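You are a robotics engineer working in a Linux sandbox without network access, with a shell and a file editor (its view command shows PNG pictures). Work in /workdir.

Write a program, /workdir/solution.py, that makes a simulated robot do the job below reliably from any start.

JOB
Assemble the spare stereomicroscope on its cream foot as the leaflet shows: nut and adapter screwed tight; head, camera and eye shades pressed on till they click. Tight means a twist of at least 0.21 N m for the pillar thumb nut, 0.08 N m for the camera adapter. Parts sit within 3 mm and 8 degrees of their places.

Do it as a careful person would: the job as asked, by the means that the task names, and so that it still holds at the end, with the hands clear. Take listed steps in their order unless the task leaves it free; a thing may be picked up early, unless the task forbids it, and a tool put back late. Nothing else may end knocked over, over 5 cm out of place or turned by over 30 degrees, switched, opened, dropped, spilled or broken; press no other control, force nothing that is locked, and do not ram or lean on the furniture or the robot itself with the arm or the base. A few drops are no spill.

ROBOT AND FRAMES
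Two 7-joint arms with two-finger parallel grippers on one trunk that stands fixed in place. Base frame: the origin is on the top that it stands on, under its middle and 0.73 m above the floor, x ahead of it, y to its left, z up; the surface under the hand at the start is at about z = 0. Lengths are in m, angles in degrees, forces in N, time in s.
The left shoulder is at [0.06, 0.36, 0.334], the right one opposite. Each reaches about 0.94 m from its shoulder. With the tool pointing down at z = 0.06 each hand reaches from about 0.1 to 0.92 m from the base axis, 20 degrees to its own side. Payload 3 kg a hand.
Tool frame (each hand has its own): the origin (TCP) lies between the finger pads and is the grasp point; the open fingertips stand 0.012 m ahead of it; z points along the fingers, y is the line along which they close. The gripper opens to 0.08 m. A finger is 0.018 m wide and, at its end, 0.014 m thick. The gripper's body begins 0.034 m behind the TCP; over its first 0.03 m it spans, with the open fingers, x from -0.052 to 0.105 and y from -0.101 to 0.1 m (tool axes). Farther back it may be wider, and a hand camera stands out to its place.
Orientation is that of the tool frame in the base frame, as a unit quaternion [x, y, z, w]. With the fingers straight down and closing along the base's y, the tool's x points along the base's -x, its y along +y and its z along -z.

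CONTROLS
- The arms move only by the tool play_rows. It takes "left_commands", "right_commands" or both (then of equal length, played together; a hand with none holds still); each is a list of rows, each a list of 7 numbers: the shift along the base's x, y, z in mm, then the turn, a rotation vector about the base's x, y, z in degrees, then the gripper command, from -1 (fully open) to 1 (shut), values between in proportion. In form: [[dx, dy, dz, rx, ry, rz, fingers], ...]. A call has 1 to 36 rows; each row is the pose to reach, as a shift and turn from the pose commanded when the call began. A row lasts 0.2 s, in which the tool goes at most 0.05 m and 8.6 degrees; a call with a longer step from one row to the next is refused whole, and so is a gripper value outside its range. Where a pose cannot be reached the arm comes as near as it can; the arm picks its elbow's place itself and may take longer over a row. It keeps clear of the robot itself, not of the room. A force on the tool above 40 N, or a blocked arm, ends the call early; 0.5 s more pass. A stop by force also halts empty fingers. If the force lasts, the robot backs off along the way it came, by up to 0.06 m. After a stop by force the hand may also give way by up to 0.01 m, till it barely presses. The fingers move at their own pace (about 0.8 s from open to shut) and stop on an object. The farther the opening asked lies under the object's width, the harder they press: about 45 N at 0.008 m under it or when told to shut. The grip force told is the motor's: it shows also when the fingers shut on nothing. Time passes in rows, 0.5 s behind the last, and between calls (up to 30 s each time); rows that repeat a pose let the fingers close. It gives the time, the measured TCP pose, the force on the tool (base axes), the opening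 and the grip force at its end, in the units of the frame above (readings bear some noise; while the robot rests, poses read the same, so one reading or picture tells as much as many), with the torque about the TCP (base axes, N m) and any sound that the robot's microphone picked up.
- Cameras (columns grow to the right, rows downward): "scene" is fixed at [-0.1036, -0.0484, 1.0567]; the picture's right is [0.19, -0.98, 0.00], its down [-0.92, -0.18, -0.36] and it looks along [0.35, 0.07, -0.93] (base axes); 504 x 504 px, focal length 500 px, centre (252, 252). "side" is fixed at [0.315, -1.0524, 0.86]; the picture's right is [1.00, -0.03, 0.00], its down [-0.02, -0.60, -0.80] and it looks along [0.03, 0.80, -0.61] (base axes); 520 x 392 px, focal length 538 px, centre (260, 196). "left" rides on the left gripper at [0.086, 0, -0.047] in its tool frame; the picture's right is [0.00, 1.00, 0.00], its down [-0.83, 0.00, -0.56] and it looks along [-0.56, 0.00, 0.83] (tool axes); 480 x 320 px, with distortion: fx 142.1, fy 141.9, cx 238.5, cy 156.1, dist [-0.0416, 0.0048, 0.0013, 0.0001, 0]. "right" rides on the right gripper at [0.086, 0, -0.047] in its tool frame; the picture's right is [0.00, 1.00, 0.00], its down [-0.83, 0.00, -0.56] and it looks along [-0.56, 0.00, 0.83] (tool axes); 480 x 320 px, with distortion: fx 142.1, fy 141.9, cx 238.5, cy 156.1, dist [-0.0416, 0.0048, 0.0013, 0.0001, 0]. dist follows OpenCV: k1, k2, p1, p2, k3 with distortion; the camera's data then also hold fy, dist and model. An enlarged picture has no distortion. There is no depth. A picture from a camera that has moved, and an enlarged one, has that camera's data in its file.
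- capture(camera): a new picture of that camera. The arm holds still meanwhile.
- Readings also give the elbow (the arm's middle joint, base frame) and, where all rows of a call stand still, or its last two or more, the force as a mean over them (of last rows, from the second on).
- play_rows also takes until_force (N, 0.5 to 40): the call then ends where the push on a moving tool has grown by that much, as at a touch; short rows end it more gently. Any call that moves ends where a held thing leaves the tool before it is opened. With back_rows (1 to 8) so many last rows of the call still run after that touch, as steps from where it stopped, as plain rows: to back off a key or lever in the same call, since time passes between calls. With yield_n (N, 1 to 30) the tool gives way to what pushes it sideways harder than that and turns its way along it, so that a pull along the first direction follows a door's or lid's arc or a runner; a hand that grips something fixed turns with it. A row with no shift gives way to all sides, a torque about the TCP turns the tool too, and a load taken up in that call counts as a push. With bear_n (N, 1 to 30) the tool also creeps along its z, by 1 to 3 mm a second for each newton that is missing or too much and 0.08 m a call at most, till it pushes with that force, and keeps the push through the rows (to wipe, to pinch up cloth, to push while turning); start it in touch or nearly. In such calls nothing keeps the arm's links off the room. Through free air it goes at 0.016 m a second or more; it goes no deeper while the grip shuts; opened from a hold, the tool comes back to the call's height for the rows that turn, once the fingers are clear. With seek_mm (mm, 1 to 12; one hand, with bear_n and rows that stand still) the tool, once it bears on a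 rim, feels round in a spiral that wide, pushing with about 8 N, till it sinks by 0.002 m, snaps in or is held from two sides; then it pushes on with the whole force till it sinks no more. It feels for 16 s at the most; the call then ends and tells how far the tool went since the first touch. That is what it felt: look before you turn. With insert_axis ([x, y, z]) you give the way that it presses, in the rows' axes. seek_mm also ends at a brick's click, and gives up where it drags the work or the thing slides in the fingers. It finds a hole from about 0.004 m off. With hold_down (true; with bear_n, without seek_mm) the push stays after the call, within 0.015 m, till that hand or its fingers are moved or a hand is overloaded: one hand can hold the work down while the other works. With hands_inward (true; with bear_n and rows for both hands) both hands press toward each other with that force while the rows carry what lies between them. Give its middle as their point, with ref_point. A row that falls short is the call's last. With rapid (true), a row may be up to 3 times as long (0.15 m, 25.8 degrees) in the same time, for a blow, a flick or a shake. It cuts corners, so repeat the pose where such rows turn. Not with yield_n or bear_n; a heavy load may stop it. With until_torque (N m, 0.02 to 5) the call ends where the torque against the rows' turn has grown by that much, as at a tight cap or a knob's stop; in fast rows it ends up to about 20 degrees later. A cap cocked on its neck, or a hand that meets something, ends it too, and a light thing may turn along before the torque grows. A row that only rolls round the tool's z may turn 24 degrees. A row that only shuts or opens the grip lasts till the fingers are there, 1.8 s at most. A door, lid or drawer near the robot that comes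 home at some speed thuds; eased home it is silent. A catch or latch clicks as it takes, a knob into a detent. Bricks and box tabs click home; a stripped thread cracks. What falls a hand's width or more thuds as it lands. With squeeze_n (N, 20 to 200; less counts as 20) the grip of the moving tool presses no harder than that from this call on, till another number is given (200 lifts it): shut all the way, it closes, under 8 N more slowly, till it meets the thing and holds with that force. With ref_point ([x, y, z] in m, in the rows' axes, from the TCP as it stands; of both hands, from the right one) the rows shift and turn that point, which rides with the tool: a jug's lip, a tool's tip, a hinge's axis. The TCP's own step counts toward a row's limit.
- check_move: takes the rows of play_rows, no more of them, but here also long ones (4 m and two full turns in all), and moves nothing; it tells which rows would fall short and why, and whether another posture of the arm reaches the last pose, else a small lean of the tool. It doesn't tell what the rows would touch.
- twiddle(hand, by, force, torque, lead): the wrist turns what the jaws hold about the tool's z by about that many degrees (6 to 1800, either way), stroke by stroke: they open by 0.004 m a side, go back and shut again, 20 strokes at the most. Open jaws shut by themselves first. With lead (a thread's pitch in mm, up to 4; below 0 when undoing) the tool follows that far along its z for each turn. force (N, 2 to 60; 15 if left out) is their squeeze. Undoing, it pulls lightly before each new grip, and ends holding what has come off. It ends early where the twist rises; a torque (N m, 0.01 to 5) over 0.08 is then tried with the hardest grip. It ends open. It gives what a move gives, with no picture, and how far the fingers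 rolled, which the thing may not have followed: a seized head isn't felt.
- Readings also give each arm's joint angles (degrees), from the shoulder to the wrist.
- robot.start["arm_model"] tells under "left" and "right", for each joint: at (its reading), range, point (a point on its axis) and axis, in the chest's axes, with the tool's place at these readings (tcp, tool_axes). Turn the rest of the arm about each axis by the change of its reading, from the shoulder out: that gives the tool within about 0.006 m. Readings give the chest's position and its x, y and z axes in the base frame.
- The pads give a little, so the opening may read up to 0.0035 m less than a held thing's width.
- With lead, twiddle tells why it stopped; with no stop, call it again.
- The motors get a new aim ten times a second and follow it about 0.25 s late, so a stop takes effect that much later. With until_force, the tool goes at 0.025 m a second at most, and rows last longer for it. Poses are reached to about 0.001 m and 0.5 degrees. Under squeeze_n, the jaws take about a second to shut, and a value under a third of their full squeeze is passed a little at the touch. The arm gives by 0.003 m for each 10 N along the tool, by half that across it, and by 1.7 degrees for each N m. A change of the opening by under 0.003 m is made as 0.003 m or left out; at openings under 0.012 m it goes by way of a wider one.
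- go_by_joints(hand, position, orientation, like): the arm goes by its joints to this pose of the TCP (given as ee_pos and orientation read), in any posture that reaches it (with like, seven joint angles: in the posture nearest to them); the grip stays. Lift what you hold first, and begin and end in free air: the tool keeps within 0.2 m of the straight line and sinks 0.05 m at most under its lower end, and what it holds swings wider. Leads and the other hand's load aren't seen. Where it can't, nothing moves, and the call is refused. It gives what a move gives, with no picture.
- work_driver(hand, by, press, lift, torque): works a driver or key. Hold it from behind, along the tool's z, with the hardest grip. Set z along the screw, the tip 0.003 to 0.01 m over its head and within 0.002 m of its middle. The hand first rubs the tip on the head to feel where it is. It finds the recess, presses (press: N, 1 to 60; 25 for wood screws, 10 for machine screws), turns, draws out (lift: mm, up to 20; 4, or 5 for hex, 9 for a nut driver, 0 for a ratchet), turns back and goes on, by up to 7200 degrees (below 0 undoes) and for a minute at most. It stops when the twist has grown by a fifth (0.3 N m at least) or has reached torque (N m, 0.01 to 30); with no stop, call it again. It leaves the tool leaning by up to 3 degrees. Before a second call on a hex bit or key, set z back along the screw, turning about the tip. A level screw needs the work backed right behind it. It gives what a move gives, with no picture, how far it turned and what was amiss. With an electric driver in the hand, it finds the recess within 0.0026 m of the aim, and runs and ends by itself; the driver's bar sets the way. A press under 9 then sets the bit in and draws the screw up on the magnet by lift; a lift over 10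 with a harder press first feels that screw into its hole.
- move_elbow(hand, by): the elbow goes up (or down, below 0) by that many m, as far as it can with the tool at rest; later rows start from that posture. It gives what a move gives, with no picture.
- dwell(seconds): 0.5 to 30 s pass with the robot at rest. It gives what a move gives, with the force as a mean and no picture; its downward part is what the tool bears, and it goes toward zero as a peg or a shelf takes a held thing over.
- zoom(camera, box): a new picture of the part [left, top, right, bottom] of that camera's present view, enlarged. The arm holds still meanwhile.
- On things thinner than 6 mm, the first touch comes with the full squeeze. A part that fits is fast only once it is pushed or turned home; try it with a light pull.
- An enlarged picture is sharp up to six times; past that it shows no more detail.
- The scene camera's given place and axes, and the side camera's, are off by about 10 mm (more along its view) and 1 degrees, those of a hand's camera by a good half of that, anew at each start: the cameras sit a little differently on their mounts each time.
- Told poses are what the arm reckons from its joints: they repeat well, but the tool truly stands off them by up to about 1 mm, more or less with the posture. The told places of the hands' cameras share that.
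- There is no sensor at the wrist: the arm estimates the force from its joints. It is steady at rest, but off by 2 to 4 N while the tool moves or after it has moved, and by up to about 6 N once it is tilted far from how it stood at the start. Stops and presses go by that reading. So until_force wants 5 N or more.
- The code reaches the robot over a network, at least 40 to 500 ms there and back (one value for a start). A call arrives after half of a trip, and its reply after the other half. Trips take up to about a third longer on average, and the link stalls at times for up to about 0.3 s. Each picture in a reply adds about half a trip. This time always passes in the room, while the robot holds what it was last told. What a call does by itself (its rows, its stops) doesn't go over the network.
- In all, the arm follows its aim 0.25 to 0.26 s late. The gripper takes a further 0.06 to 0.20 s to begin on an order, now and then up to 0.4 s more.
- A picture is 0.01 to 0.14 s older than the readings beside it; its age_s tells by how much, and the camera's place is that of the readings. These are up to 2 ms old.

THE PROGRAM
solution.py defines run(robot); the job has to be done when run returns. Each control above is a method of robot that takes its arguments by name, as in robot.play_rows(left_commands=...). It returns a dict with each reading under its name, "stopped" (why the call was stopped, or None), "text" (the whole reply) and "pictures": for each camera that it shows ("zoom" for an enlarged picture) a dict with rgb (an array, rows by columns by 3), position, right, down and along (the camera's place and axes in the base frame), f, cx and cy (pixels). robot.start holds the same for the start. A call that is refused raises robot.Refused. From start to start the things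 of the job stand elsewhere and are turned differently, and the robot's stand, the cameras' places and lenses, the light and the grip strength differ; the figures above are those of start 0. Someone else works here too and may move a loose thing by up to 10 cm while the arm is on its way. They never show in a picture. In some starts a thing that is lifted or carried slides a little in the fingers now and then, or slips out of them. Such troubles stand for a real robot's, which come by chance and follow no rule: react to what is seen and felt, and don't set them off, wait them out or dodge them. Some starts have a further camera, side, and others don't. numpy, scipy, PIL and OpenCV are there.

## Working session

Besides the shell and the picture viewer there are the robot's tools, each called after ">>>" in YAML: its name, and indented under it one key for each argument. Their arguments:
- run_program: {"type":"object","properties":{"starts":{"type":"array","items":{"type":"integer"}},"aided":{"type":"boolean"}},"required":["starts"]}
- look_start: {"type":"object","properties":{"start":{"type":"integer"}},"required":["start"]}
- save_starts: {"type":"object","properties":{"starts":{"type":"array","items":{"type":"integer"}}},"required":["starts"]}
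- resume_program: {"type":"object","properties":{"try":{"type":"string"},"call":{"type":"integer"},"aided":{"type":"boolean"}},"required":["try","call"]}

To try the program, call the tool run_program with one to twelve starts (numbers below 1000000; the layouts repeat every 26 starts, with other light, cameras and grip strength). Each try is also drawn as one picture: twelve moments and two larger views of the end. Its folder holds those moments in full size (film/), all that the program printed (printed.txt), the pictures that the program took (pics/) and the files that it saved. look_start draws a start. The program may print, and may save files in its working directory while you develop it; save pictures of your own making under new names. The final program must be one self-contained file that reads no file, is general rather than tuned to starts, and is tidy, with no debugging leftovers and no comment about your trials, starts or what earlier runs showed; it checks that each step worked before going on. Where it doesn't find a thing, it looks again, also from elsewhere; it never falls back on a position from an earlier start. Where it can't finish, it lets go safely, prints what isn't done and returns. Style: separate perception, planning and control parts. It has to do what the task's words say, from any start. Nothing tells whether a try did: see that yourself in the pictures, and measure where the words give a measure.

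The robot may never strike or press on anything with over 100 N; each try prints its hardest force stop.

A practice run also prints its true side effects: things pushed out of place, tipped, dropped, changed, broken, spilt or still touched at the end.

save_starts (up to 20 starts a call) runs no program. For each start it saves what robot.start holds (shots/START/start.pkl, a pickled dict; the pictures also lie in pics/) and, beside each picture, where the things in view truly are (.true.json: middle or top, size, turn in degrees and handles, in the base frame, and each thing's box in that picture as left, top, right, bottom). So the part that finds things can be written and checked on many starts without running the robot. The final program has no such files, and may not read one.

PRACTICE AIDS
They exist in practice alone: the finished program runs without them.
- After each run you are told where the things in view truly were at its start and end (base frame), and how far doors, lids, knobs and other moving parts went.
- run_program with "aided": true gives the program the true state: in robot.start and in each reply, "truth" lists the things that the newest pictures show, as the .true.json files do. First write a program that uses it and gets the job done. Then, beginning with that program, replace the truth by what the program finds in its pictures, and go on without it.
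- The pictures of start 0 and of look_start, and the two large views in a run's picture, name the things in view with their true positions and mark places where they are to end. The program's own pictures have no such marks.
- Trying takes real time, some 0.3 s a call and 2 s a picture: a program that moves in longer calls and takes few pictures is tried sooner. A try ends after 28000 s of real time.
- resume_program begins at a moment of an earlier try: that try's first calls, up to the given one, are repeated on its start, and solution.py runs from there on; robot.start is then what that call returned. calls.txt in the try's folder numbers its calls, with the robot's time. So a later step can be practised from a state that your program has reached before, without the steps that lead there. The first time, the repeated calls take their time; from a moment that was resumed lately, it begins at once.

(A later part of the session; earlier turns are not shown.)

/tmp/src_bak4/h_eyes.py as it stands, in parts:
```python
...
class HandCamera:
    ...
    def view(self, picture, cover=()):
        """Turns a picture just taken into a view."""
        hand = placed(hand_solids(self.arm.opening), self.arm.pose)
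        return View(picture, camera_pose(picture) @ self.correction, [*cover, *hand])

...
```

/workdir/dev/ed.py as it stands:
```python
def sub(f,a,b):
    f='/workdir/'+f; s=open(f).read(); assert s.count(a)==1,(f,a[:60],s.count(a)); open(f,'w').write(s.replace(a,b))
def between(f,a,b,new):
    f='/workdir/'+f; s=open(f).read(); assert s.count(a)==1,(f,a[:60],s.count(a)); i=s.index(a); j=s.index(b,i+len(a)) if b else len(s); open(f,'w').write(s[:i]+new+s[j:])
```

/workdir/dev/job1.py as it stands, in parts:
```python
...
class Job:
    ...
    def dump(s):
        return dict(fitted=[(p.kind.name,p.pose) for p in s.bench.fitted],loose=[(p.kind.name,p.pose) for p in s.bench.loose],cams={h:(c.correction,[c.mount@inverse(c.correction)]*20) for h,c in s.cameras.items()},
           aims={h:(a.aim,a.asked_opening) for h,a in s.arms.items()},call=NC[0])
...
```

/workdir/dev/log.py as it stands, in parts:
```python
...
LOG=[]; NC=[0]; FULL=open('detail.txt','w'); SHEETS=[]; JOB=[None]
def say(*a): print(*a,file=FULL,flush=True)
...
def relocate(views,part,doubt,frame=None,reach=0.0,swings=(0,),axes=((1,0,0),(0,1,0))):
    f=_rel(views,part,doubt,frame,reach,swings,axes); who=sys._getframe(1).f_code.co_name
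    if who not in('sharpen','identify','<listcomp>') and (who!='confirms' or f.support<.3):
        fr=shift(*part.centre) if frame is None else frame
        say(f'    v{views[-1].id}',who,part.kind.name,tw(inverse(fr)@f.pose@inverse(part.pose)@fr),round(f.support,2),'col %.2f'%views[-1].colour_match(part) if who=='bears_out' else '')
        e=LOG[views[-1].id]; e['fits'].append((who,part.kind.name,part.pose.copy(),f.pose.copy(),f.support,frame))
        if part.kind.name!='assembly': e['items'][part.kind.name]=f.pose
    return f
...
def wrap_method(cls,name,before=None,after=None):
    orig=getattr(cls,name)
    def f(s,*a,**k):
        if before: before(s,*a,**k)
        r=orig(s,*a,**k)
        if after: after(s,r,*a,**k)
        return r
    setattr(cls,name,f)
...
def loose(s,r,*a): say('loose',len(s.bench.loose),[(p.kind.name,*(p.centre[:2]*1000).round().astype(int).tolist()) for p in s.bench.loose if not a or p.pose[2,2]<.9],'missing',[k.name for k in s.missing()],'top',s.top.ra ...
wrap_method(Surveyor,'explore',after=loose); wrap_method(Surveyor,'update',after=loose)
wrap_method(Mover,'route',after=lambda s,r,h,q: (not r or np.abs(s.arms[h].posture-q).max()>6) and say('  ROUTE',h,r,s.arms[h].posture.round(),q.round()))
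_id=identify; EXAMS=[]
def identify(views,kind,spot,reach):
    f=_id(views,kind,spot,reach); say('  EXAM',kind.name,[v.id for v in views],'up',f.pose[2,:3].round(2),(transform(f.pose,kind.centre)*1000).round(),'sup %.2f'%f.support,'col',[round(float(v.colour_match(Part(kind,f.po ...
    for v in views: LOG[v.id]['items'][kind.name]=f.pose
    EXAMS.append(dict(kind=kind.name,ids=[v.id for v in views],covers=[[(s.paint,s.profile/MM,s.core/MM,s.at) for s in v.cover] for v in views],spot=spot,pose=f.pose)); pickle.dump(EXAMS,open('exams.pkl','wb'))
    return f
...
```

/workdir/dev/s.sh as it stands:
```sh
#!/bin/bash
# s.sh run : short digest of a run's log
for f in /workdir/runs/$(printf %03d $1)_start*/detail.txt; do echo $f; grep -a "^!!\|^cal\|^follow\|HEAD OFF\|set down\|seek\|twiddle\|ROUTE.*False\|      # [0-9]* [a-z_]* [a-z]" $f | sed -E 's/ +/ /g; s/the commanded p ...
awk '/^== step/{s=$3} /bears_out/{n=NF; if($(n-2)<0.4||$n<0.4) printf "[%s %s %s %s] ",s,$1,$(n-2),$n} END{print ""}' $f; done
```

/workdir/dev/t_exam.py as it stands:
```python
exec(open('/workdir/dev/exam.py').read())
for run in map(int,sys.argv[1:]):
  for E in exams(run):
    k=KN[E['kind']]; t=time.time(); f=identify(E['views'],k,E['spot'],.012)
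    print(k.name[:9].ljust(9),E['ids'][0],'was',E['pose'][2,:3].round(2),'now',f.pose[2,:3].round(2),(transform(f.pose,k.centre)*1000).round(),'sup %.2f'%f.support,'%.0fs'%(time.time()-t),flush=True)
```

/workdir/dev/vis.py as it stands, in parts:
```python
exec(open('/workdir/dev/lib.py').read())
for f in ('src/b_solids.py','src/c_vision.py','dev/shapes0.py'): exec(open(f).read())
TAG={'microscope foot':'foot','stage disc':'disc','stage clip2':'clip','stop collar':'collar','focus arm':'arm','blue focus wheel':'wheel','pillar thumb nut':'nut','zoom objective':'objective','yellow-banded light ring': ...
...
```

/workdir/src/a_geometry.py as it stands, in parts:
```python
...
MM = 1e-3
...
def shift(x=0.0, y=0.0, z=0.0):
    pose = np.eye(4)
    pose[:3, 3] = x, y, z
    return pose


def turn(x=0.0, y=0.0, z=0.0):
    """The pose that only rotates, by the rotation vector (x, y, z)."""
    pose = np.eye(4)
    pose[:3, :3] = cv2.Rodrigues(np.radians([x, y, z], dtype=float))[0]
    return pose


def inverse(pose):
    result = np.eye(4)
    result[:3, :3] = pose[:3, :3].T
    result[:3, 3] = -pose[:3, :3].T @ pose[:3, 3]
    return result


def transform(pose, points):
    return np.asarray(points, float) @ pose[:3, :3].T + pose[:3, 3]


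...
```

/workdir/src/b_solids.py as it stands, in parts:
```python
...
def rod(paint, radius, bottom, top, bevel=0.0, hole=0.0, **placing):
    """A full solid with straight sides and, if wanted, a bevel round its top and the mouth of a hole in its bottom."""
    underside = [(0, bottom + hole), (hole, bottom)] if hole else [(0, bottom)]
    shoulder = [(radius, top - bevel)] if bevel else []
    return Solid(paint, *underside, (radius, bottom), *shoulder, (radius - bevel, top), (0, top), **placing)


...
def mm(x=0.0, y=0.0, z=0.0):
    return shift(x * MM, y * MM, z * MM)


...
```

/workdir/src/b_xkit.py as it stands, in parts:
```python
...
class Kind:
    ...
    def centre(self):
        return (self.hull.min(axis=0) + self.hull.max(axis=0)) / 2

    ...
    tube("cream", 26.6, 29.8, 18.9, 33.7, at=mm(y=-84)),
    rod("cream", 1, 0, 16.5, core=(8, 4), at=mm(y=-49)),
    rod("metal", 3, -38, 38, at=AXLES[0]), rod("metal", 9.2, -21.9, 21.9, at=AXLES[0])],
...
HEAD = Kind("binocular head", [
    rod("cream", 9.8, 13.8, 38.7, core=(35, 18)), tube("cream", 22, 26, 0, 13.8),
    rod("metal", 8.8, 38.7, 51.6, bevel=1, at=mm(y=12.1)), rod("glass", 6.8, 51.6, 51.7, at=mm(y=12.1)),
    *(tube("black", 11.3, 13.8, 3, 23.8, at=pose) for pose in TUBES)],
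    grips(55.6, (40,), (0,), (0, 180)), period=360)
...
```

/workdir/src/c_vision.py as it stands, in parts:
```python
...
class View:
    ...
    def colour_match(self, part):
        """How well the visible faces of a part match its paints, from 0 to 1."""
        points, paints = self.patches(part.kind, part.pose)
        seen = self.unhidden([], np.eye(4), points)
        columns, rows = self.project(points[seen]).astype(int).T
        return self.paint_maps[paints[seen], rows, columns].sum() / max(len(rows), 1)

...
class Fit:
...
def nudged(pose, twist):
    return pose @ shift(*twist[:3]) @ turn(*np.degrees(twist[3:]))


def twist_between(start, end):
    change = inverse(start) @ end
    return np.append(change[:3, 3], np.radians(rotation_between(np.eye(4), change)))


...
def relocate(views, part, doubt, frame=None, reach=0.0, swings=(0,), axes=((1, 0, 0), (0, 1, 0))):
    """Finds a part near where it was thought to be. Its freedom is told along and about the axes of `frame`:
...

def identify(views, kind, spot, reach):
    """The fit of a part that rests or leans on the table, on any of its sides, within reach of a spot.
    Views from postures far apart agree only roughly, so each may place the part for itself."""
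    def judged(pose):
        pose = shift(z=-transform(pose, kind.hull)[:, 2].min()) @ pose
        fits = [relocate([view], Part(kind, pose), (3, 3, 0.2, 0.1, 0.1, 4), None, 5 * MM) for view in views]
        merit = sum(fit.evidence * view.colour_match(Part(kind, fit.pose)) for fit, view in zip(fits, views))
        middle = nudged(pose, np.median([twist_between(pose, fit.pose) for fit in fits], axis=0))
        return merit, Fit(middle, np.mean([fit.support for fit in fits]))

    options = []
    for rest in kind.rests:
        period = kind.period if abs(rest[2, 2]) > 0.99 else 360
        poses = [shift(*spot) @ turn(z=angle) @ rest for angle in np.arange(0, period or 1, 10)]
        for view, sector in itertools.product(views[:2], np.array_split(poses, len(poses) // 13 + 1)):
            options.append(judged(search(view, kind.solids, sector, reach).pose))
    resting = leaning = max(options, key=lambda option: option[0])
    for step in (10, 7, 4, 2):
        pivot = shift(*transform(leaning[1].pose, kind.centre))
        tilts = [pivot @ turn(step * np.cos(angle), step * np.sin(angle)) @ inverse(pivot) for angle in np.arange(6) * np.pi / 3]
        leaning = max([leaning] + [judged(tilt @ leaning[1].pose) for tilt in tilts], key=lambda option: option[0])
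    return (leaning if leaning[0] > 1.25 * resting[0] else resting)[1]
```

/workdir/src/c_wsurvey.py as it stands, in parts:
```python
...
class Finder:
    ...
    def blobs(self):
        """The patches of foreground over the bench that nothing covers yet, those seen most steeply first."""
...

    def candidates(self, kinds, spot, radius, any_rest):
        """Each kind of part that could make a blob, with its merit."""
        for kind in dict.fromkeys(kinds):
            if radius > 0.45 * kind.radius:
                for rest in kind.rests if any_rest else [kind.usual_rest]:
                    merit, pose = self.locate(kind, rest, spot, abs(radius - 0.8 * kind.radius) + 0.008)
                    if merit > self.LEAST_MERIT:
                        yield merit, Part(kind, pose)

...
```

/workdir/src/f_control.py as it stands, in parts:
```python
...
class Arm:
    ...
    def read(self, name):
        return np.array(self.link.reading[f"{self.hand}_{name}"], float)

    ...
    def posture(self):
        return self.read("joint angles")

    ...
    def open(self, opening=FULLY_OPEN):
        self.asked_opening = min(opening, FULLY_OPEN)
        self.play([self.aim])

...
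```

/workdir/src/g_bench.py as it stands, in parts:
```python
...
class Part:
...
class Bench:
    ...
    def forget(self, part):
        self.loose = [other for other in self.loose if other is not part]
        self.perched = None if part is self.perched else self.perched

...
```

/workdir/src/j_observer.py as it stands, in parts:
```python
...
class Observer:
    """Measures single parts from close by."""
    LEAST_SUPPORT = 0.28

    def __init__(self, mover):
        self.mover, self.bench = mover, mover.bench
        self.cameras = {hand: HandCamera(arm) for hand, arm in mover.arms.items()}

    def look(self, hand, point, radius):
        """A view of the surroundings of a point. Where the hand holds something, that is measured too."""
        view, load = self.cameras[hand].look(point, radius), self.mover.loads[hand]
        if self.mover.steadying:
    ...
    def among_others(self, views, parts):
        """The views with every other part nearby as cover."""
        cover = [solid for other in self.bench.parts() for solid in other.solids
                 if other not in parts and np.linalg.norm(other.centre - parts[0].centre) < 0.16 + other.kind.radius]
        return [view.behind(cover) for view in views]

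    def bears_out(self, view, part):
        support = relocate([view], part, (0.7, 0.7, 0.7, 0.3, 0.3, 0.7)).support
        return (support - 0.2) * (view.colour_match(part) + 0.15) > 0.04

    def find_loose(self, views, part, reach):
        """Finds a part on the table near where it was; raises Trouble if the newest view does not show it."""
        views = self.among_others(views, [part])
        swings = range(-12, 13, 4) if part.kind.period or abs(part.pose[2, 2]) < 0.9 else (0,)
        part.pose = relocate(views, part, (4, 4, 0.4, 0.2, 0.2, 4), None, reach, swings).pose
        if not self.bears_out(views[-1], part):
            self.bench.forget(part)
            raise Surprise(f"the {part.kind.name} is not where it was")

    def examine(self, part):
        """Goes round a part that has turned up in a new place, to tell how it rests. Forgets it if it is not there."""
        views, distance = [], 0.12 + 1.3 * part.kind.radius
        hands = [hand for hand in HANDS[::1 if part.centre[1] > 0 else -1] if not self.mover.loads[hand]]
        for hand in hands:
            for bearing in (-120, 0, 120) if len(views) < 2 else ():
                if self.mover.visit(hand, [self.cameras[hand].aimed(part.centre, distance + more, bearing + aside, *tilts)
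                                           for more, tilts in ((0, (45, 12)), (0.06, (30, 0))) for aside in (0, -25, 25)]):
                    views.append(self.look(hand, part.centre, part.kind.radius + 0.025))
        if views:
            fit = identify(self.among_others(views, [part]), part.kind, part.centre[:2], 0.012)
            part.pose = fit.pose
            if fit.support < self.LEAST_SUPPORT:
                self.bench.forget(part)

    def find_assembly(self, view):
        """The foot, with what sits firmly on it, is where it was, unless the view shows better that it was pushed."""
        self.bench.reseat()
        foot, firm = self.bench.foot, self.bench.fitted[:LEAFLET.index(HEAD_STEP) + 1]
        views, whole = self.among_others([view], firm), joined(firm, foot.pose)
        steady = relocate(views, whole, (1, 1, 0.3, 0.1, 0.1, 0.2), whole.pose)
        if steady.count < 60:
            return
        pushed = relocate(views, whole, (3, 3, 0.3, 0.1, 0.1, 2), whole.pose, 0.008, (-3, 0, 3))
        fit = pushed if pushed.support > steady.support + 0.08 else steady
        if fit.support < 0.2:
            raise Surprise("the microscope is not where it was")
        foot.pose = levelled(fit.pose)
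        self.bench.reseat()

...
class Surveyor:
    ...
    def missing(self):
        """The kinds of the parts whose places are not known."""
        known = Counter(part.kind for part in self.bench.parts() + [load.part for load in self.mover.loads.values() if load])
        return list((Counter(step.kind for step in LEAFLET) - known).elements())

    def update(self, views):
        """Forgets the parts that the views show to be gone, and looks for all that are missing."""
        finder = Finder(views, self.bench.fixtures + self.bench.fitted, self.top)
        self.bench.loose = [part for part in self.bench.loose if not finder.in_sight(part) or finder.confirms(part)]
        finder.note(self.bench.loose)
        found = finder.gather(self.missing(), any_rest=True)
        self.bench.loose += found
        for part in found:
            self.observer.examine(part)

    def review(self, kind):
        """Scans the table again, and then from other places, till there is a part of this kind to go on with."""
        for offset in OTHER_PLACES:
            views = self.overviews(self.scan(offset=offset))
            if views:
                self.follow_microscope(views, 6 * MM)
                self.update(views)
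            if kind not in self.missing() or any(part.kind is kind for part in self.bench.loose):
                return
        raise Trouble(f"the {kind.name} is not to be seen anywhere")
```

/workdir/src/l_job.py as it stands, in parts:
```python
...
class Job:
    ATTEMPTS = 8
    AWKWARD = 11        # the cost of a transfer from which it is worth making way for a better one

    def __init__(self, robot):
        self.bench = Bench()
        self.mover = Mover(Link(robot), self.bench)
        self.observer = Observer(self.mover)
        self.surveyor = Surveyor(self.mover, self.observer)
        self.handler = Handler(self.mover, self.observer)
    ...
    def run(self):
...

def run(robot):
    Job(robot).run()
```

View /workdir/m.png

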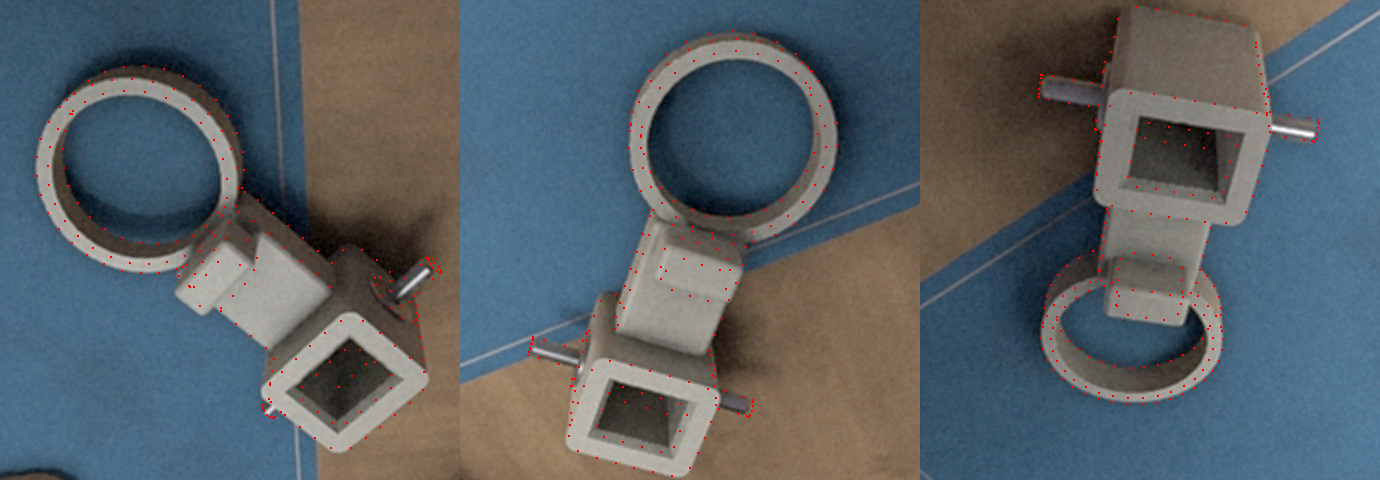

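```bash
cd /workdir; cat > /tmp/e.py <<'EOF'
exec(open('/workdir/dev/ed.py').read())
sub('src/b_xkit.py','rod("cream", 1, 0, 16.5, core=(8, 4), at=mm(y=-49))','rod("cream", 1.5, 0, 16.5, core=(8.5, 3.5), at=mm(y=-50))')
sub('src/c_vision.py','''def identify(views, kind, spot, reach):
    """The fit of a part that rests or leans on the table, on any of its sides, within reach of a spot.
''','''def convincing(support, colour_match):
    return (support - 0.2) * (colour_match + 0.15) > 0.04


def identify(views, kind, spot, reach):
    """The pose of a part that rests or leans on the table, on any of its sides, within reach of a spot; or None.
''')
between('src/c_vision.py','''        merit = sum(fit.evidence''','''    options = []''','''        matches = [view.colour_match(Part(kind, fit.pose)) for fit, view in zip(fits, views)]
        return (np.dot([fit.evidence for fit in fits], matches),
                nudged(pose, np.median([twist_between(pose, fit.pose) for fit in fits], axis=0)),
                convincing(np.mean([fit.support for fit in fits]) - 0.05, np.mean(matches)))

''')
between('src/c_vision.py','''        pivot = shift(*transform(leaning[1].pose''',None,'''        pivot = shift(*transform(leaning[1], kind.centre))
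        tilts = [pivot @ turn(step * np.cos(angle), step * np.sin(angle)) @ inverse(pivot) for angle in np.arange(6) * np.pi / 3]
        leaning = max([leaning] + [judged(tilt @ leaning[1]) for tilt in tilts], key=lambda option: option[0])
    _, pose, sure = leaning if leaning[0] > 1.25 * resting[0] else resting
    return pose if sure else None
''')
between('src/j_observer.py','''    def bears_out(''','''    def find_loose''','''    def bears_out(self, view, part):
        return convincing(relocate([view], part, (0.7, 0.7, 0.7, 0.3, 0.3, 0.7)).support, view.colour_match(part))

''')
sub('src/j_observer.py','''    LEAST_SUPPORT = 0.28
''','')
sub('src/j_observer.py','def examine(self, part):','def examine(self, part, reach):')
between('src/j_observer.py','''            fit = identify(''','''    def find_assembly''','''            part.pose = identify(self.among_others(views, [part]), part.kind, part.centre[:2], reach)
            if part.pose is None:
                self.bench.forget(part)

''')
between('src/j_observer.py','''        for part in found:
            self.observer.examine''','''    def review''','''        for part in found:
            self.observer.examine(part, 0.012)
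        for kind in self.missing():
            for spot in finder.leftovers(kind)[:3]:
                if kind in self.missing():
                    self.bench.loose.append(Part(kind, shift(*spot) @ kind.usual_rest))
                    self.observer.examine(self.bench.loose[-1], 0.025)

''')
sub('src/c_wsurvey.py','''    def candidates(self, kinds''','''    def leftovers(self, kind):
        """The places of the unexplained blobs that are about as large as a part, the nearest in size first."""
        spots = []
        for spot, radius in sorted(self.blobs(), key=lambda blob: abs(blob[1] - kind.radius)):
            if 0.4 < radius / kind.radius < 1.8 and all(np.linalg.norm(spot - other) > 0.03 for other in spots):
                spots.append(spot)
        return spots

    def candidates(self, kinds''')
sub('src/l_job.py','ATTEMPTS = 8','ATTEMPTS = 12')
between('dev/log.py','''    f=_id(views''','''def run(robot)''','''    p=_id(views,kind,spot,reach); say('  EXAM',kind.name,[v.id for v in views],*(['NONE',spot] if p is None else ['up',p[2,:3].round(2),(transform(p,kind.centre)*1000).round()]))
    for v in views if p is not None else (): LOG[v.id]['items'][kind.name]=p
    EXAMS.append(dict(kind=kind.name,ids=[v.id for v in views],covers=[[(s.paint,s.profile/MM,s.core/MM,s.at) for s in v.cover] for v in views],spot=spot,pose=p)); pickle.dump(EXAMS,open('exams.pkl','wb'))
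    return p
''')
sub('dev/log.py',"'identify',","'identify','judged',")
sub('dev/log.py','''wrap_method(Mover,'route',''','''wrap_method(HandCamera,'zoom',before=lambda s,b: np.linalg.norm(s.arm.force)>9 and say('  FORCE',s.arm.hand,s.arm.force,s.arm.posture.round()))
wrap_method(Mover,'route',''')
sub('dev/t_exam.py',"""'now',f.pose[2,:3].round(2),(transform(f.pose,k.centre)*1000).round(),'sup %.2f'%f.support,""","""'now',None if f is None else (f[2,:3].round(2),(transform(f,k.centre)*1000).round()),""")
sub('dev/t_exam.py',"E['pose'][2,:3].round(2)","E['pose'] is not None and E['pose'][2,:3].round(2)")
open('dev/s.sh','w').write('''#!/bin/bash
# s.sh run : short digest of a run's log
for f in /workdir/runs/$(printf %03d $1)_start*/detail.txt; do echo $f; awk '/^== step/{s=$3} {print s":"$0}' $f | grep -a ":!!\\|^:cal.*False\\|follow True\\|HEAD OFF\\|set down\\|seek\\|EXAM\\|FORCE\\|ROUTE.*False\\|would meet" | grep -av "calls \\|# .*play_rows *{'the" | sed -E 's/ +/ /g; s/the commanded pose is now the measured one//; s/was held up: stopped in row . \\((left|right) hand\\)//' | cut -c1-${W:-110}; 
awk '/^== step/{s=$3} /bears_out/{n=NF; if($(n-2)<0.35||$n<0.3) printf "[%s %s %s %s] ",s,$1,$(n-2),$n} END{print ""}' $f; done
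''')
EOF
python3 /tmp/e.py; export OMP_NUM_THREADS=1 OPENBLAS_NUM_THREADS=1; python3 dev/t_exam.py 40 | grep -c None; ./mk.sh dev/log.py; grep -n "LEAST_SUPPORT" src/*.py
```

```text
0
```

>>> run_program:
  starts: [1,3,5,6]

```text
start 1: the program ran to its end; ended at 1629 s after 745 calls; force stops 0; side effects: none; picture: runs/041_start1/film.png
truly, at the start (base frame, m): microscope foot middle [0.378, -0.018, 0.076], turned -89.0 degrees; stage disc middle [0.135, 0.245, 0.005], turned -140.0 degrees; stage clip middle [0.249, 0.254, 0.009], turned 64.0 degrees; stage clip middle [0.299, 0.114, 0.009], turned 109.0 degrees; stop collar middle [0.236, -0.037, 0.012], turned 179.0 degrees; focus arm middle [0.387, 0.225, 0.024], turned -90.0 degrees; blue focus wheel middle [0.508, 0.268, 0.01], turned -113.0 degrees; blue focus wheel middle [0.221, 0.183, 0.01], turned -138.0 degrees; yellow-banded light ring middle [0.177, -0.131, 0.018], turned -89.0 degrees; zoom objective middle [0.126, 0.029, 0.044], turned -41.0 degrees; ribbed zoom ring middle [0.173, -0.231, 0.01], turned 178.0 degrees; eyepiece middle [0.425, 0.147, 0.025], turned 179.0 degrees; eyepiece middle [0.211, 0.058, 0.025], turned 3.0 degrees; pillar thumb nut middle [0.305, 0.407, 0.01], turned 12.0 degrees; binocular head middle [0.341, -0.173, 0.035], turned -104.0 degrees; camera adapter middle [0.449, -0.269, 0.015], turned 171.0 degrees
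truly, at the end (base frame, m): microscope foot middle [0.378, -0.018, 0.076], turned -90.0 degrees; stage disc middle [0.351, -0.017, 0.021], turned 84.0 degrees; stage clip middle [0.359, 0.018, 0.029], turned -90.0 degrees; stage clip middle [0.359, -0.054, 0.029], turned 90.0 degrees; stop collar middle [0.435, -0.017, 0.078], turned -90.0 degrees; focus arm middle [0.387, -0.017, 0.114], turned -90.0 degrees; blue focus wheel middle [0.435, -0.05, 0.116], turned 180.0 degrees; blue focus wheel middle [0.435, 0.015, 0.116], turned 180.0 degrees; yellow-banded light ring middle [0.351, -0.018, 0.12], turned -140.0 degrees; zoom objective middle [0.351, -0.018, 0.138], turned -142.0 degrees; ribbed zoom ring middle [0.351, -0.018, 0.158], turned -151.0 degrees; eyepiece middle [0.318, -0.049, 0.236], turned -149.0 degrees; eyepiece middle [0.317, 0.011, 0.236], turned 94.0 degrees; pillar thumb nut middle [0.435, -0.017, 0.147], turned -176.0 degrees; binocular head middle [0.344, -0.018, 0.203], turned -89.0 degrees; camera adapter middle [0.364, -0.018, 0.229], turned -149.0 degrees
stop collar: the stop collar is not where it was
The microscope is assembled.
calls 745 t 1628.9 cpu 91

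start 3: the program ran to its end; ended at 1500 s after 665 calls; force stops 0; side effects: none; picture: runs/041_start3/film.png
truly, at the start (base frame, m): microscope foot middle [0.338, 0.072, 0.076], turned -96.0 degrees; stage disc middle [0.153, 0.177, 0.005], turned 172.0 degrees; stage clip middle [0.25, 0.277, 0.009], turned 164.0 degrees; stage clip middle [0.333, 0.486, 0.009], turned 72.0 degrees; stop collar middle [0.276, 0.356, 0.012], turned 174.0 degrees; focus arm middle [0.413, 0.225, 0.024], turned -88.0 degrees; blue focus wheel middle [0.168, 0.298, 0.01], turned -144.0 degrees; blue focus wheel middle [0.437, 0.342, 0.01], turned 140.0 degrees; yellow-banded light ring middle [0.183, 0.0, 0.018], turned -165.0 degrees; zoom objective middle [0.161, -0.235, 0.044], turned -169.0 degrees; ribbed zoom ring middle [0.524, -0.397, 0.01], turned -57.0 degrees; eyepiece middle [0.35, -0.234, 0.025], turned 89.0 degrees; eyepiece middle [0.269, -0.241, 0.025], turned 13.0 degrees; pillar thumb nut middle [0.348, 0.341, 0.01], turned 31.0 degrees; binocular head middle [0.249, -0.114, 0.035], turned 92.0 degrees; camera adapter middle [0.454, -0.14, 0.015], turned 37.0 degrees
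truly, at the end (base frame, m): microscope foot middle [0.339, 0.072, 0.076], turned -96.0 degrees; stage disc middle [0.312, 0.075, 0.021], turned -13.0 degrees; stage clip middle [0.316, 0.037, 0.029], turned 85.0 degrees; stage clip middle [0.323, 0.109, 0.029], turned -96.0 degrees; stop collar middle [0.395, 0.066, 0.078], turned -96.0 degrees; focus arm middle [0.348, 0.071, 0.114], turned -96.0 degrees; blue focus wheel middle [0.399, 0.098, 0.116], turned 174.0 degrees; blue focus wheel middle [0.392, 0.034, 0.116], turned 174.0 degrees; yellow-banded light ring middle [0.311, 0.074, 0.12], turned -31.0 degrees; zoom objective middle [0.311, 0.075, 0.138], turned 171.0 degrees; ribbed zoom ring middle [0.312, 0.075, 0.158], turned -93.0 degrees; eyepiece middle [0.275, 0.048, 0.236], turned -42.0 degrees; eyepiece middle [0.281, 0.108, 0.236], turned -40.0 degrees; pillar thumb nut middle [0.395, 0.066, 0.147], turned -87.0 degrees; binocular head middle [0.305, 0.075, 0.203], turned -96.0 degrees; camera adapter middle [0.324, 0.073, 0.229], turned 144.0 degrees
The microscope is assembled.
calls 665 t 1499.7 cpu 81

start 5: the program ran to its end; ended at 1729 s after 865 calls; force stops 0; side effects: none; picture: runs/041_start5/film.png
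truly, at the start (base frame, m): microscope foot middle [0.34, 0.04, 0.076], turned -90.0 degrees; stage disc middle [0.034, 0.121, 0.005], turned -164.0 degrees; stage clip middle [0.508, 0.313, 0.009], turned -120.0 degrees; stage clip middle [0.566, 0.289, 0.009], turned -103.0 degrees; stop collar middle [0.52, 0.208, 0.012], turned 42.0 degrees; focus arm middle [0.362, 0.271, 0.024], turned -80.0 degrees; blue focus wheel middle [0.006, 0.229, 0.01], turned -137.0 degrees; blue focus wheel middle [0.394, 0.171, 0.01], turned -160.0 degrees; yellow-banded light ring middle [0.166, -0.24, 0.018], turned 92.0 degrees; zoom objective middle [0.183, -0.064, 0.044], turned -129.0 degrees; ribbed zoom ring middle [0.349, -0.109, 0.01], turned 32.0 degrees; eyepiece middle [0.239, -0.315, 0.025], turned 133.0 degrees; eyepiece middle [0.335, 0.158, 0.025], turned -120.0 degrees; pillar thumb nut middle [0.249, 0.18, 0.01], turned -50.0 degrees; binocular head middle [0.442, -0.267, 0.035], turned -84.0 degrees; camera adapter middle [0.144, 0.068, 0.015], turned -110.0 degrees
truly, at the end (base frame, m): microscope foot middle [0.34, 0.04, 0.076], turned -90.0 degrees; stage disc middle [0.313, 0.04, 0.021], turned -79.0 degrees; stage clip middle [0.322, 0.004, 0.029], turned 91.0 degrees; stage clip middle [0.321, 0.077, 0.029], turned -91.0 degrees; stop collar middle [0.397, 0.041, 0.078], turned 90.0 degrees; focus arm middle [0.349, 0.04, 0.114], turned -88.0 degrees; blue focus wheel middle [0.397, 0.073, 0.116], turned -178.0 degrees; blue focus wheel middle [0.398, 0.009, 0.116], turned 2.0 degrees; yellow-banded light ring middle [0.314, 0.039, 0.12], turned -177.0 degrees; zoom objective middle [0.313, 0.039, 0.138], turned 126.0 degrees; ribbed zoom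 ring middle [0.314, 0.039, 0.158], turned -58.0 degrees; eyepiece middle [0.28, 0.009, 0.236], turned 74.0 degrees; eyepiece middle [0.28, 0.069, 0.236], turned -99.0 degrees; pillar thumb nut middle [0.397, 0.041, 0.147], turned -166.0 degrees; binocular head middle [0.307, 0.039, 0.203], turned -90.0 degrees; camera adapter middle [0.326, 0.039, 0.229], turned 150.0 degrees
eye shade: the left arm was held up: stopped in row 1 (left hand): the held thing left the tool; the commanded pose is now the measured one
eye shade: the fingers closed to 0 mm, which does not fit the eye shade
The microscope is assembled.
calls 865 t 1729.2 cpu 151

start 6: the program ran to its end; ended at 1703 s after 740 calls; force stops 0; side effects: none; picture: runs/041_start6/film.png
truly, at the start (base frame, m): microscope foot middle [0.343, 0.055, 0.076], turned -96.0 degrees; stage disc middle [0.131, 0.139, 0.005], turned -67.0 degrees; stage clip middle [0.22, 0.148, 0.009], turned -84.0 degrees; stage clip middle [0.305, 0.184, 0.009], turned 146.0 degrees; stop collar middle [0.18, 0.015, 0.012], turned -139.0 degrees; focus arm middle [0.378, 0.328, 0.024], turned 107.0 degrees; blue focus wheel middle [0.052, 0.193, 0.01], turned 38.0 degrees; blue focus wheel middle [0.222, 0.383, 0.01], turned 38.0 degrees; yellow-banded light ring middle [0.164, -0.089, 0.018], turned 16.0 degrees; zoom objective middle [0.175, -0.256, 0.044], turned 10.0 degrees; ribbed zoom ring middle [0.504, -0.403, 0.01], turned 85.0 degrees; eyepiece middle [0.234, -0.167, 0.025], turned -35.0 degrees; eyepiece middle [0.406, -0.093, 0.025], turned 119.0 degrees; pillar thumb nut middle [0.429, 0.236, 0.01], turned 99.0 degrees; binocular head middle [0.332, -0.099, 0.035], turned -87.0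 degrees; camera adapter middle [0.052, -0.108, 0.015], turned 44.0 degrees
truly, at the end (base frame, m): microscope foot middle [0.343, 0.054, 0.076], turned -96.0 degrees; stage disc middle [0.316, 0.057, 0.021], turned 62.0 degrees; stage clip middle [0.328, 0.093, 0.029], turned -96.0 degrees; stage clip middle [0.321, 0.021, 0.029], turned 84.0 degrees; stop collar middle [0.4, 0.049, 0.078], turned -96.0 degrees; focus arm middle [0.352, 0.054, 0.114], turned -97.0 degrees; blue focus wheel middle [0.404, 0.08, 0.116], turned -7.0 degrees; blue focus wheel middle [0.396, 0.017, 0.116], turned 173.0 degrees; yellow-banded light ring middle [0.316, 0.058, 0.12], turned -38.0 degrees; zoom objective middle [0.315, 0.058, 0.138], turned 141.0 degrees; ribbed zoom ring middle [0.316, 0.058, 0.158], turned 50.0 degrees; eyepiece middle [0.279, 0.032, 0.236], turned -126.0 degrees; eyepiece middle [0.285, 0.092, 0.236], turned 140.0 degrees; pillar thumb nut middle [0.4, 0.049, 0.147], turned -44.0 degrees; binocular head middle [0.309, 0.059, 0.203], turned -96.0 degrees; camera adapter middle [0.328, 0.057, 0.229], turned -178.0 degrees
camera adapter: the fingers met something on their way to the camera adapter
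The microscope is assembled.
calls 740 t 1702.8 cpu 92
```

```bash
cd /workdir; dev/s.sh 41 | cut -c1-220 | head -150; wc -l src/*.py
```

```text
/workdir/runs/041_start1/detail.txt
0: seek 133 [-3.4 -0.4 0.2 -0.5 0.2 3.3] [-1.3 -3.1 -1.8]
3:!! stop collar: the stop collar is not where it was
3: EXAM stop collar [41, 42, 43] up [-0. 0. 1.] [183. -77. 12.]
17:HEAD OFFSET [-0.5 2.2 0. 0. 0. 2.3]
17:HEAD OFFSET [0.2 1. 0. 0. 0. 0.2]
17:!! The microscope is assembled.
[3 v36 0.02 0.00] 
/workdir/runs/041_start3/detail.txt
4: seek 236 [ 0.1 -0.2 0.1 0.3 -0.1 -0.2] [ 0.5 -0.3 -1.8]
7: set down left [380. 260. 0. 0. 0. 0.]
17:HEAD OFFSET [0.7 2.9 0. 0. 0. 1.4]
17:HEAD OFFSET [-0.3 0.5 0. 0. 0. 0. ]
17:!! The microscope is assembled.

/workdir/runs/041_start5/detail.txt
7: set down right [200. 220. 0. 0. 0. 0.]
11: set down left [460. 247.7 0. 0. 0. 0. ]
16:!! eye shade: the left arm : the held thing left the tool; 
16: EXAM eye shade [116, 117] up [ 0. -0. -1.] [240. -80. 9.]
17:!! eye shade: the fingers closed to 0 mm, which does not fit the eye shade
17: EXAM eye shade [128, 129] up [ 0. -0. -1.] [235. -65. 9.]
17: set down right [ 382.1 -160. 21.1 0. -102. 0. ]
17: seek 813 [ 1.2 0.9 2.7 0.2 0. -0.7] [-4.3 1.4 9.6]
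17:HEAD OFFSET [ 2.3 1.9 0. 0. 0. -3.6]
17:HEAD OFFSET [ 1.5 0.8 0. 0. 0. -0.7]
17:!! The microscope is assembled.

/workdir/runs/041_start6/detail.txt
7: seek 320 [-1.2 0.6 -1.9 0.1 0.2 -0.2] [0.3 0.2 2.1]
11: set down left [400. 247.7 0. 0. 0. 0. ]
12: set down right [240.5 240. 14.1 0. -90. 0. ]
12: # 485 play_rows {'right hand out of reach, approached as far as the arm can': "row 3 (row 3: the arm would
12: # 486 play_rows {'right hand out of reach, approached as far as the arm can': "row 1 (row 1: the arm would
12:!! camera adapter: the fingers met something on their way to the camera adapter
17:HEAD OFFSET [-1.1 -0.3 0. 0. 0. 0.3]
17:!! The microscope is assembled.

    97 src/a_geometry.py
   131 src/b_solids.py
   205 src/b_xkit.py
   304 src/c_vision.py
   155 src/c_wsurvey.py
    90 src/d_kinematics.py
   305 src/e_planning.py
   133 src/f_control.py
   270 src/g_bench.py
   123 src/h_eyes.py
    94 src/i_mover.py
   285 src/j_observer.py
   171 src/k_handler.py
   250 src/l_job.py
  2613 total
```

```bash
cd /workdir; ls runs/041_start5 | head -20; cat src/l_job.py
```

```text
calls.txt
detail.txt
exams.pkl
film
film.png
log.pkl
pics
printed.txt
solution.py
state.pkl

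# ======================================================================================
# The job
# ======================================================================================

class Job:
    ATTEMPTS = 12
    AWKWARD = 11        # the cost of a transfer from which it is worth making way for a better one

    def __init__(self, robot):
        self.bench = Bench()
        self.mover = Mover(Link(robot), self.bench)
        self.observer = Observer(self.mover)
        self.surveyor = Surveyor(self.mover, self.observer)
        self.handler = Handler(self.mover, self.observer)
        self.troubles, self.attempted, self.relayed = [], None, []

    def penalty(self, hand, grip):
        return sum(3 * (hand is other) + 2 * (grip is used) for other, used in self.troubles)

    def holder(self):
        return next((hand for hand, load in self.mover.loads.items() if load), None)

    def plan_fetch(self, part, step, *without):
        """The best transfer of a part to its seat, or None. A part to be pressed has to be held near its axis."""
        perched, choices = part is self.bench.perched, part.kind.grips
        source = replace(seat_dock(step, part.pose), depth=0.0) if perched else table_dock(part)
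        if part.toppled and not perched:
            choices = choices + [grip for grip in spare_grips(part.kind)
                                 if step.action != "press" or np.hypot(*grip.tool[:2, 3]) < 0.016]
        return best_transfer(self.mover.planners(part, *without), choices, source,
                             [seat_dock(step, self.bench.seat(step))], self.penalty)

    def plan_relay(self, part, *without):
        """The best transfer of a part to a roomy spot, the right way up or else as near to that as can be; or None."""
        kind, source, planners = part.kind, table_dock(part), self.mover.planners(part, *without)
        spots, spare = free_spots(self.bench), [grip for grip in spare_grips(kind) if source.over_table(grip).any()]
        for rest in [kind.usual_rest] + [rest for rest in kind.rests[1:] if rest[2, 2] > part.pose[2, 2] - 0.1]:
            best = None
            for targets in spot_docks(spots, kind, rest):
                transfer = best_transfer(planners, kind.grips + spare, source, targets, self.penalty)
                if transfer and (not best or transfer.cost < best.cost - 2):
                    best = transfer
                if best and best.cost < self.AWKWARD:
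                    break
            if best:
                return best
        return None

    def redirect(self, hand, docks):
        """Plans anew where a hand takes its load, as it holds it now. Tells whether one of the docks will do."""
        load, planner = self.mover.loads[hand], self.mover.planner(hand)
        grip = Grip(inverse(load.in_tool), load.grip.width, 0.0)
        place = next(filter(None, (best_approach(planner, grip, dock) for dock in docks)), None)
        load.place = place or load.place
        return bool(place)

    def put_down(self, hand):
        kind, spots = self.mover.loads[hand].part.kind, free_spots(self.bench)
        if not self.redirect(hand, (dock for rest in kind.rests for docks in spot_docks(spots, kind, rest) for dock in docks)):
            raise Trouble(f"there is no place to put the {kind.name} down")
        self.handler.set_down(hand)

    def next_move(self, part, step, *without):
        """The transfer that best takes a part toward its seat, straight or by way of the table, and the whole cost."""
        straight = self.plan_fetch(part, step, *without)
        options = [(straight.cost if straight else np.inf, straight)]
        relay = options[0][0] > self.AWKWARD and self.plan_relay(part, *without)
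        if relay:
            after = self.plan_fetch(Part(part.kind, relay.place.landing), step, part, *without)
            if after or part.toppled:
                options.append((relay.cost + (after.cost if after else 25) + 15 * self.relayed.count(part), relay))
        return min(options, key=lambda option: option[0])

    def in_the_way(self, part, step, limit):
        """The loose parts without which a part would get toward its seat for less than `limit`, the worst first."""
        others = [other for other in self.bench.loose if other is not part]
        cost, transfer = self.next_move(part, step, *others)
        if cost >= limit:
            return []
        hindrances = {}
        for other in others:
            planner = self.mover.planner(transfer.hand, part, *(rest for rest in others if rest is not other))
            hindered = best_transfer({transfer.hand: planner}, [transfer.grip], transfer.pick.dock, [transfer.place.dock],
                                     self.penalty)
            hindrances[other] = hindered.cost - transfer.cost if hindered else np.inf
        return sorted((other for other in others if hindrances[other] > 2), key=hindrances.get, reverse=True)

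    def choose(self, step):
        """The part to move next for this step, and its transfer."""
        self.bench.reseat()
        parts = [self.bench.perched] if self.bench.perched else [p for p in self.bench.loose if p.kind is step.kind]
        cost, transfer, part = min(((*self.next_move(part, step), part) for part in sorted(parts, key=lambda p: p.toppled)),
                                   key=lambda option: option[0])
        for hindered in parts if cost > self.AWKWARD + 4 else ():
            for other in self.in_the_way(hindered, step, cost - 8):
                relay = self.relayed.count(other) < 2 and self.plan_relay(other)
                if relay and relay.cost < cost - 4:
                    return other, relay
        if not transfer:
            raise Trouble(f"no hand can bring the {step.kind.name} to its seat")
        return part, transfer

    def fetch(self, step):
        """Takes a part for this step with a hand that can bring it to its seat, after any moves that this needs."""
        if step.kind in self.surveyor.missing() and not any(part.kind is step.kind for part in self.bench.loose):
            self.surveyor.review(step.kind)
        for _ in range(8):
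            part, transfer = self.choose(step)
            self.attempted = transfer.hand, transfer.grip
            self.handler.pick(transfer, part, step)
            if transfer.place.dock.fall is None:
                return
            self.relayed.append(part)
            self.handler.set_down(transfer.hand)
        raise Trouble(f"the {step.kind.name} gets no nearer to its seat")

    def steady_head(self, offset, step=None):
        """Takes the head from its side and sets it right, so that the other hand has room for a step's screwing."""
        options = steadying_options(self.mover.planners(), self.bench.find(HEAD))
        for _, hand, grip, approach in sorted(options, key=lambda option: option[0] + self.penalty(*option[1:3])):
            planner = self.mover.planner(other_hand(hand), self.bench.perched, other_posture=approach.inner)
            if step is None or best_turning(planner, step, self.bench.perched):
                self.attempted = hand, grip
                return self.handler.steady_head(hand, grip, approach, offset)
        raise Trouble("no hand can steady the head")

    def tighten(self, step):
        """Screws the perched part down. Returns the hand that did it."""
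        if step.parent is HEAD:
            self.steady_head(turn(z=self.bench.head_turn), step)
        part, grip = self.bench.perched, SCREWING_GRIPS[step.kind]
        options = [(approach.cost + self.penalty(hand, grip), hand, approach)
                   for hand, planner in self.mover.planners(part).items()
                   for approach in [best_turning(planner, step, part)] if approach]
        if not options:
            raise Trouble(f"no hand can turn the {step.kind.name}")
        _, hand, approach = min(options, key=lambda option: option[0])
        if not self.handler.screw(hand, approach, step):
            self.handler.inspect(hand, step)
            raise Trouble(f"the {step.kind.name} turns without getting tight")
        return hand

    def place(self, step):
        """Puts this step's part on its parent. Returns the hand that did it."""
        if not self.holder():
            self.fetch(step)
        hand = self.holder()
        self.handler.mount(hand, step)
        return hand

    def attempt(self, step):
        if step.action == "press":
            self.place(step)
            return
        if step.action != "screw":
            hand = self.place(step)
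        else:
            if not self.bench.perched:
                self.handler.inspect(self.place(step), step)
            hand = self.tighten(step)
        offset = self.handler.inspect(hand, step)
        askew = abs(wrap(heading(offset), step.kind.period)) if step.kind.period else 0
        if offset[2, 3] > 2.8 * MM or max(angle_between(offset[:3, 2], UP), askew) > 6:
            raise Trouble(f"the {step.kind.name} sits {offset[2, 3] / MM:.0f} mm high and {askew:.0f} degrees off")

    def free_hands(self):
        """Gets the hands out of their docks. Returns the hand, if any, that left its load in its dock."""
        emptied = None
        for hand, arm in self.mover.arms.items():
            load, docked = self.mover.loads[hand], self.mover.exits[hand] is not None
            if hand != self.mover.steadying:
                self.mover.withdraw(hand)
            if load and not arm.grasps(load.grip.width):
                self.mover.loads[hand], emptied = None, hand if docked else None
        self.handler.free_head()
        return emptied

    def recover(self, step, trouble):
        """Finds out how things stand after a trouble. A part that would not go in twice is put down for a new grip."""
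        emptied = self.free_hands()
        if emptied and gap(self.mover.arms[emptied].pose, self.bench.seat(step)) < 0.2:
            with suppress(Surprise):
                self.handler.inspect(emptied, step)
        if isinstance(trouble, Surprise):
            self.surveyor.review(step.kind)
        hand = self.holder()
        if hand:
            load = self.mover.loads[hand]
            load.failures += 1
            if load.failures > 1 or load.part.kind is not step.kind or not self.redirect(
                    hand, [seat_dock(step, self.bench.seat(step))]):
                self.put_down(hand)

    def do(self, step):
        self.troubles, self.attempted, self.relayed, last = [], None, [], None
        for _ in range(self.ATTEMPTS):
            try:
                if last:
                    self.recover(step, last)
                self.attempt(step)
            except Trouble as trouble:
                print(f"{step.kind.name}: {trouble}")
                self.troubles += [self.attempted] if self.attempted else []
                self.attempted, last = None, trouble
            else:
                self.bench.fitted.append(Part(step.kind, self.bench.seat(step)))
                self.bench.perched = None
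                return
        raise Trouble(f"the {step.kind.name} could not be fitted")

    def centre_head(self):
        """Looks whether the pressing has pushed or turned the head aside in its loose fit, and sets it right."""
        for attempt in range(4):
            offset, head = self.observer.head_offset(), self.bench.find(HEAD)
            centres = transform(inverse(head.pose), [part.centre for part in self.bench.fitted[self.bench.fitted.index(head):]])
            miss = np.linalg.norm(transform(offset, centres) - centres, axis=1).max() / MM
            if miss < (2, 2, 2.5, 3)[attempt]:
                return
            if attempt < 3:
                with suppress(Trouble):
                    self.steady_head(offset)
                self.free_hands()
        raise Trouble(f"the head stays {miss:.0f} mm beside its place")

    def let_go(self):
        """Puts down what is still held and takes both arms away, as far as that can be done safely."""
        with suppress(Trouble):
            self.free_hands()
            if self.holder():
                self.put_down(self.holder())
        for hand in HANDS:
            with suppress(Trouble):
                self.mover.park(hand)

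    def run(self):
        try:
            self.surveyor.explore()
            for step in LEAFLET:
                self.do(step)
            self.centre_head()
            print("The microscope is assembled.")
        except Trouble as trouble:
            left = [step.kind.name for step in LEAFLET[max(len(self.bench.fitted) - 1, 0):]]
            print(f"Stopped: {trouble}. Not fitted: {', '.join(left) or 'nothing'}.")
        self.let_go()


def run(robot):
    Job(robot).run()
```

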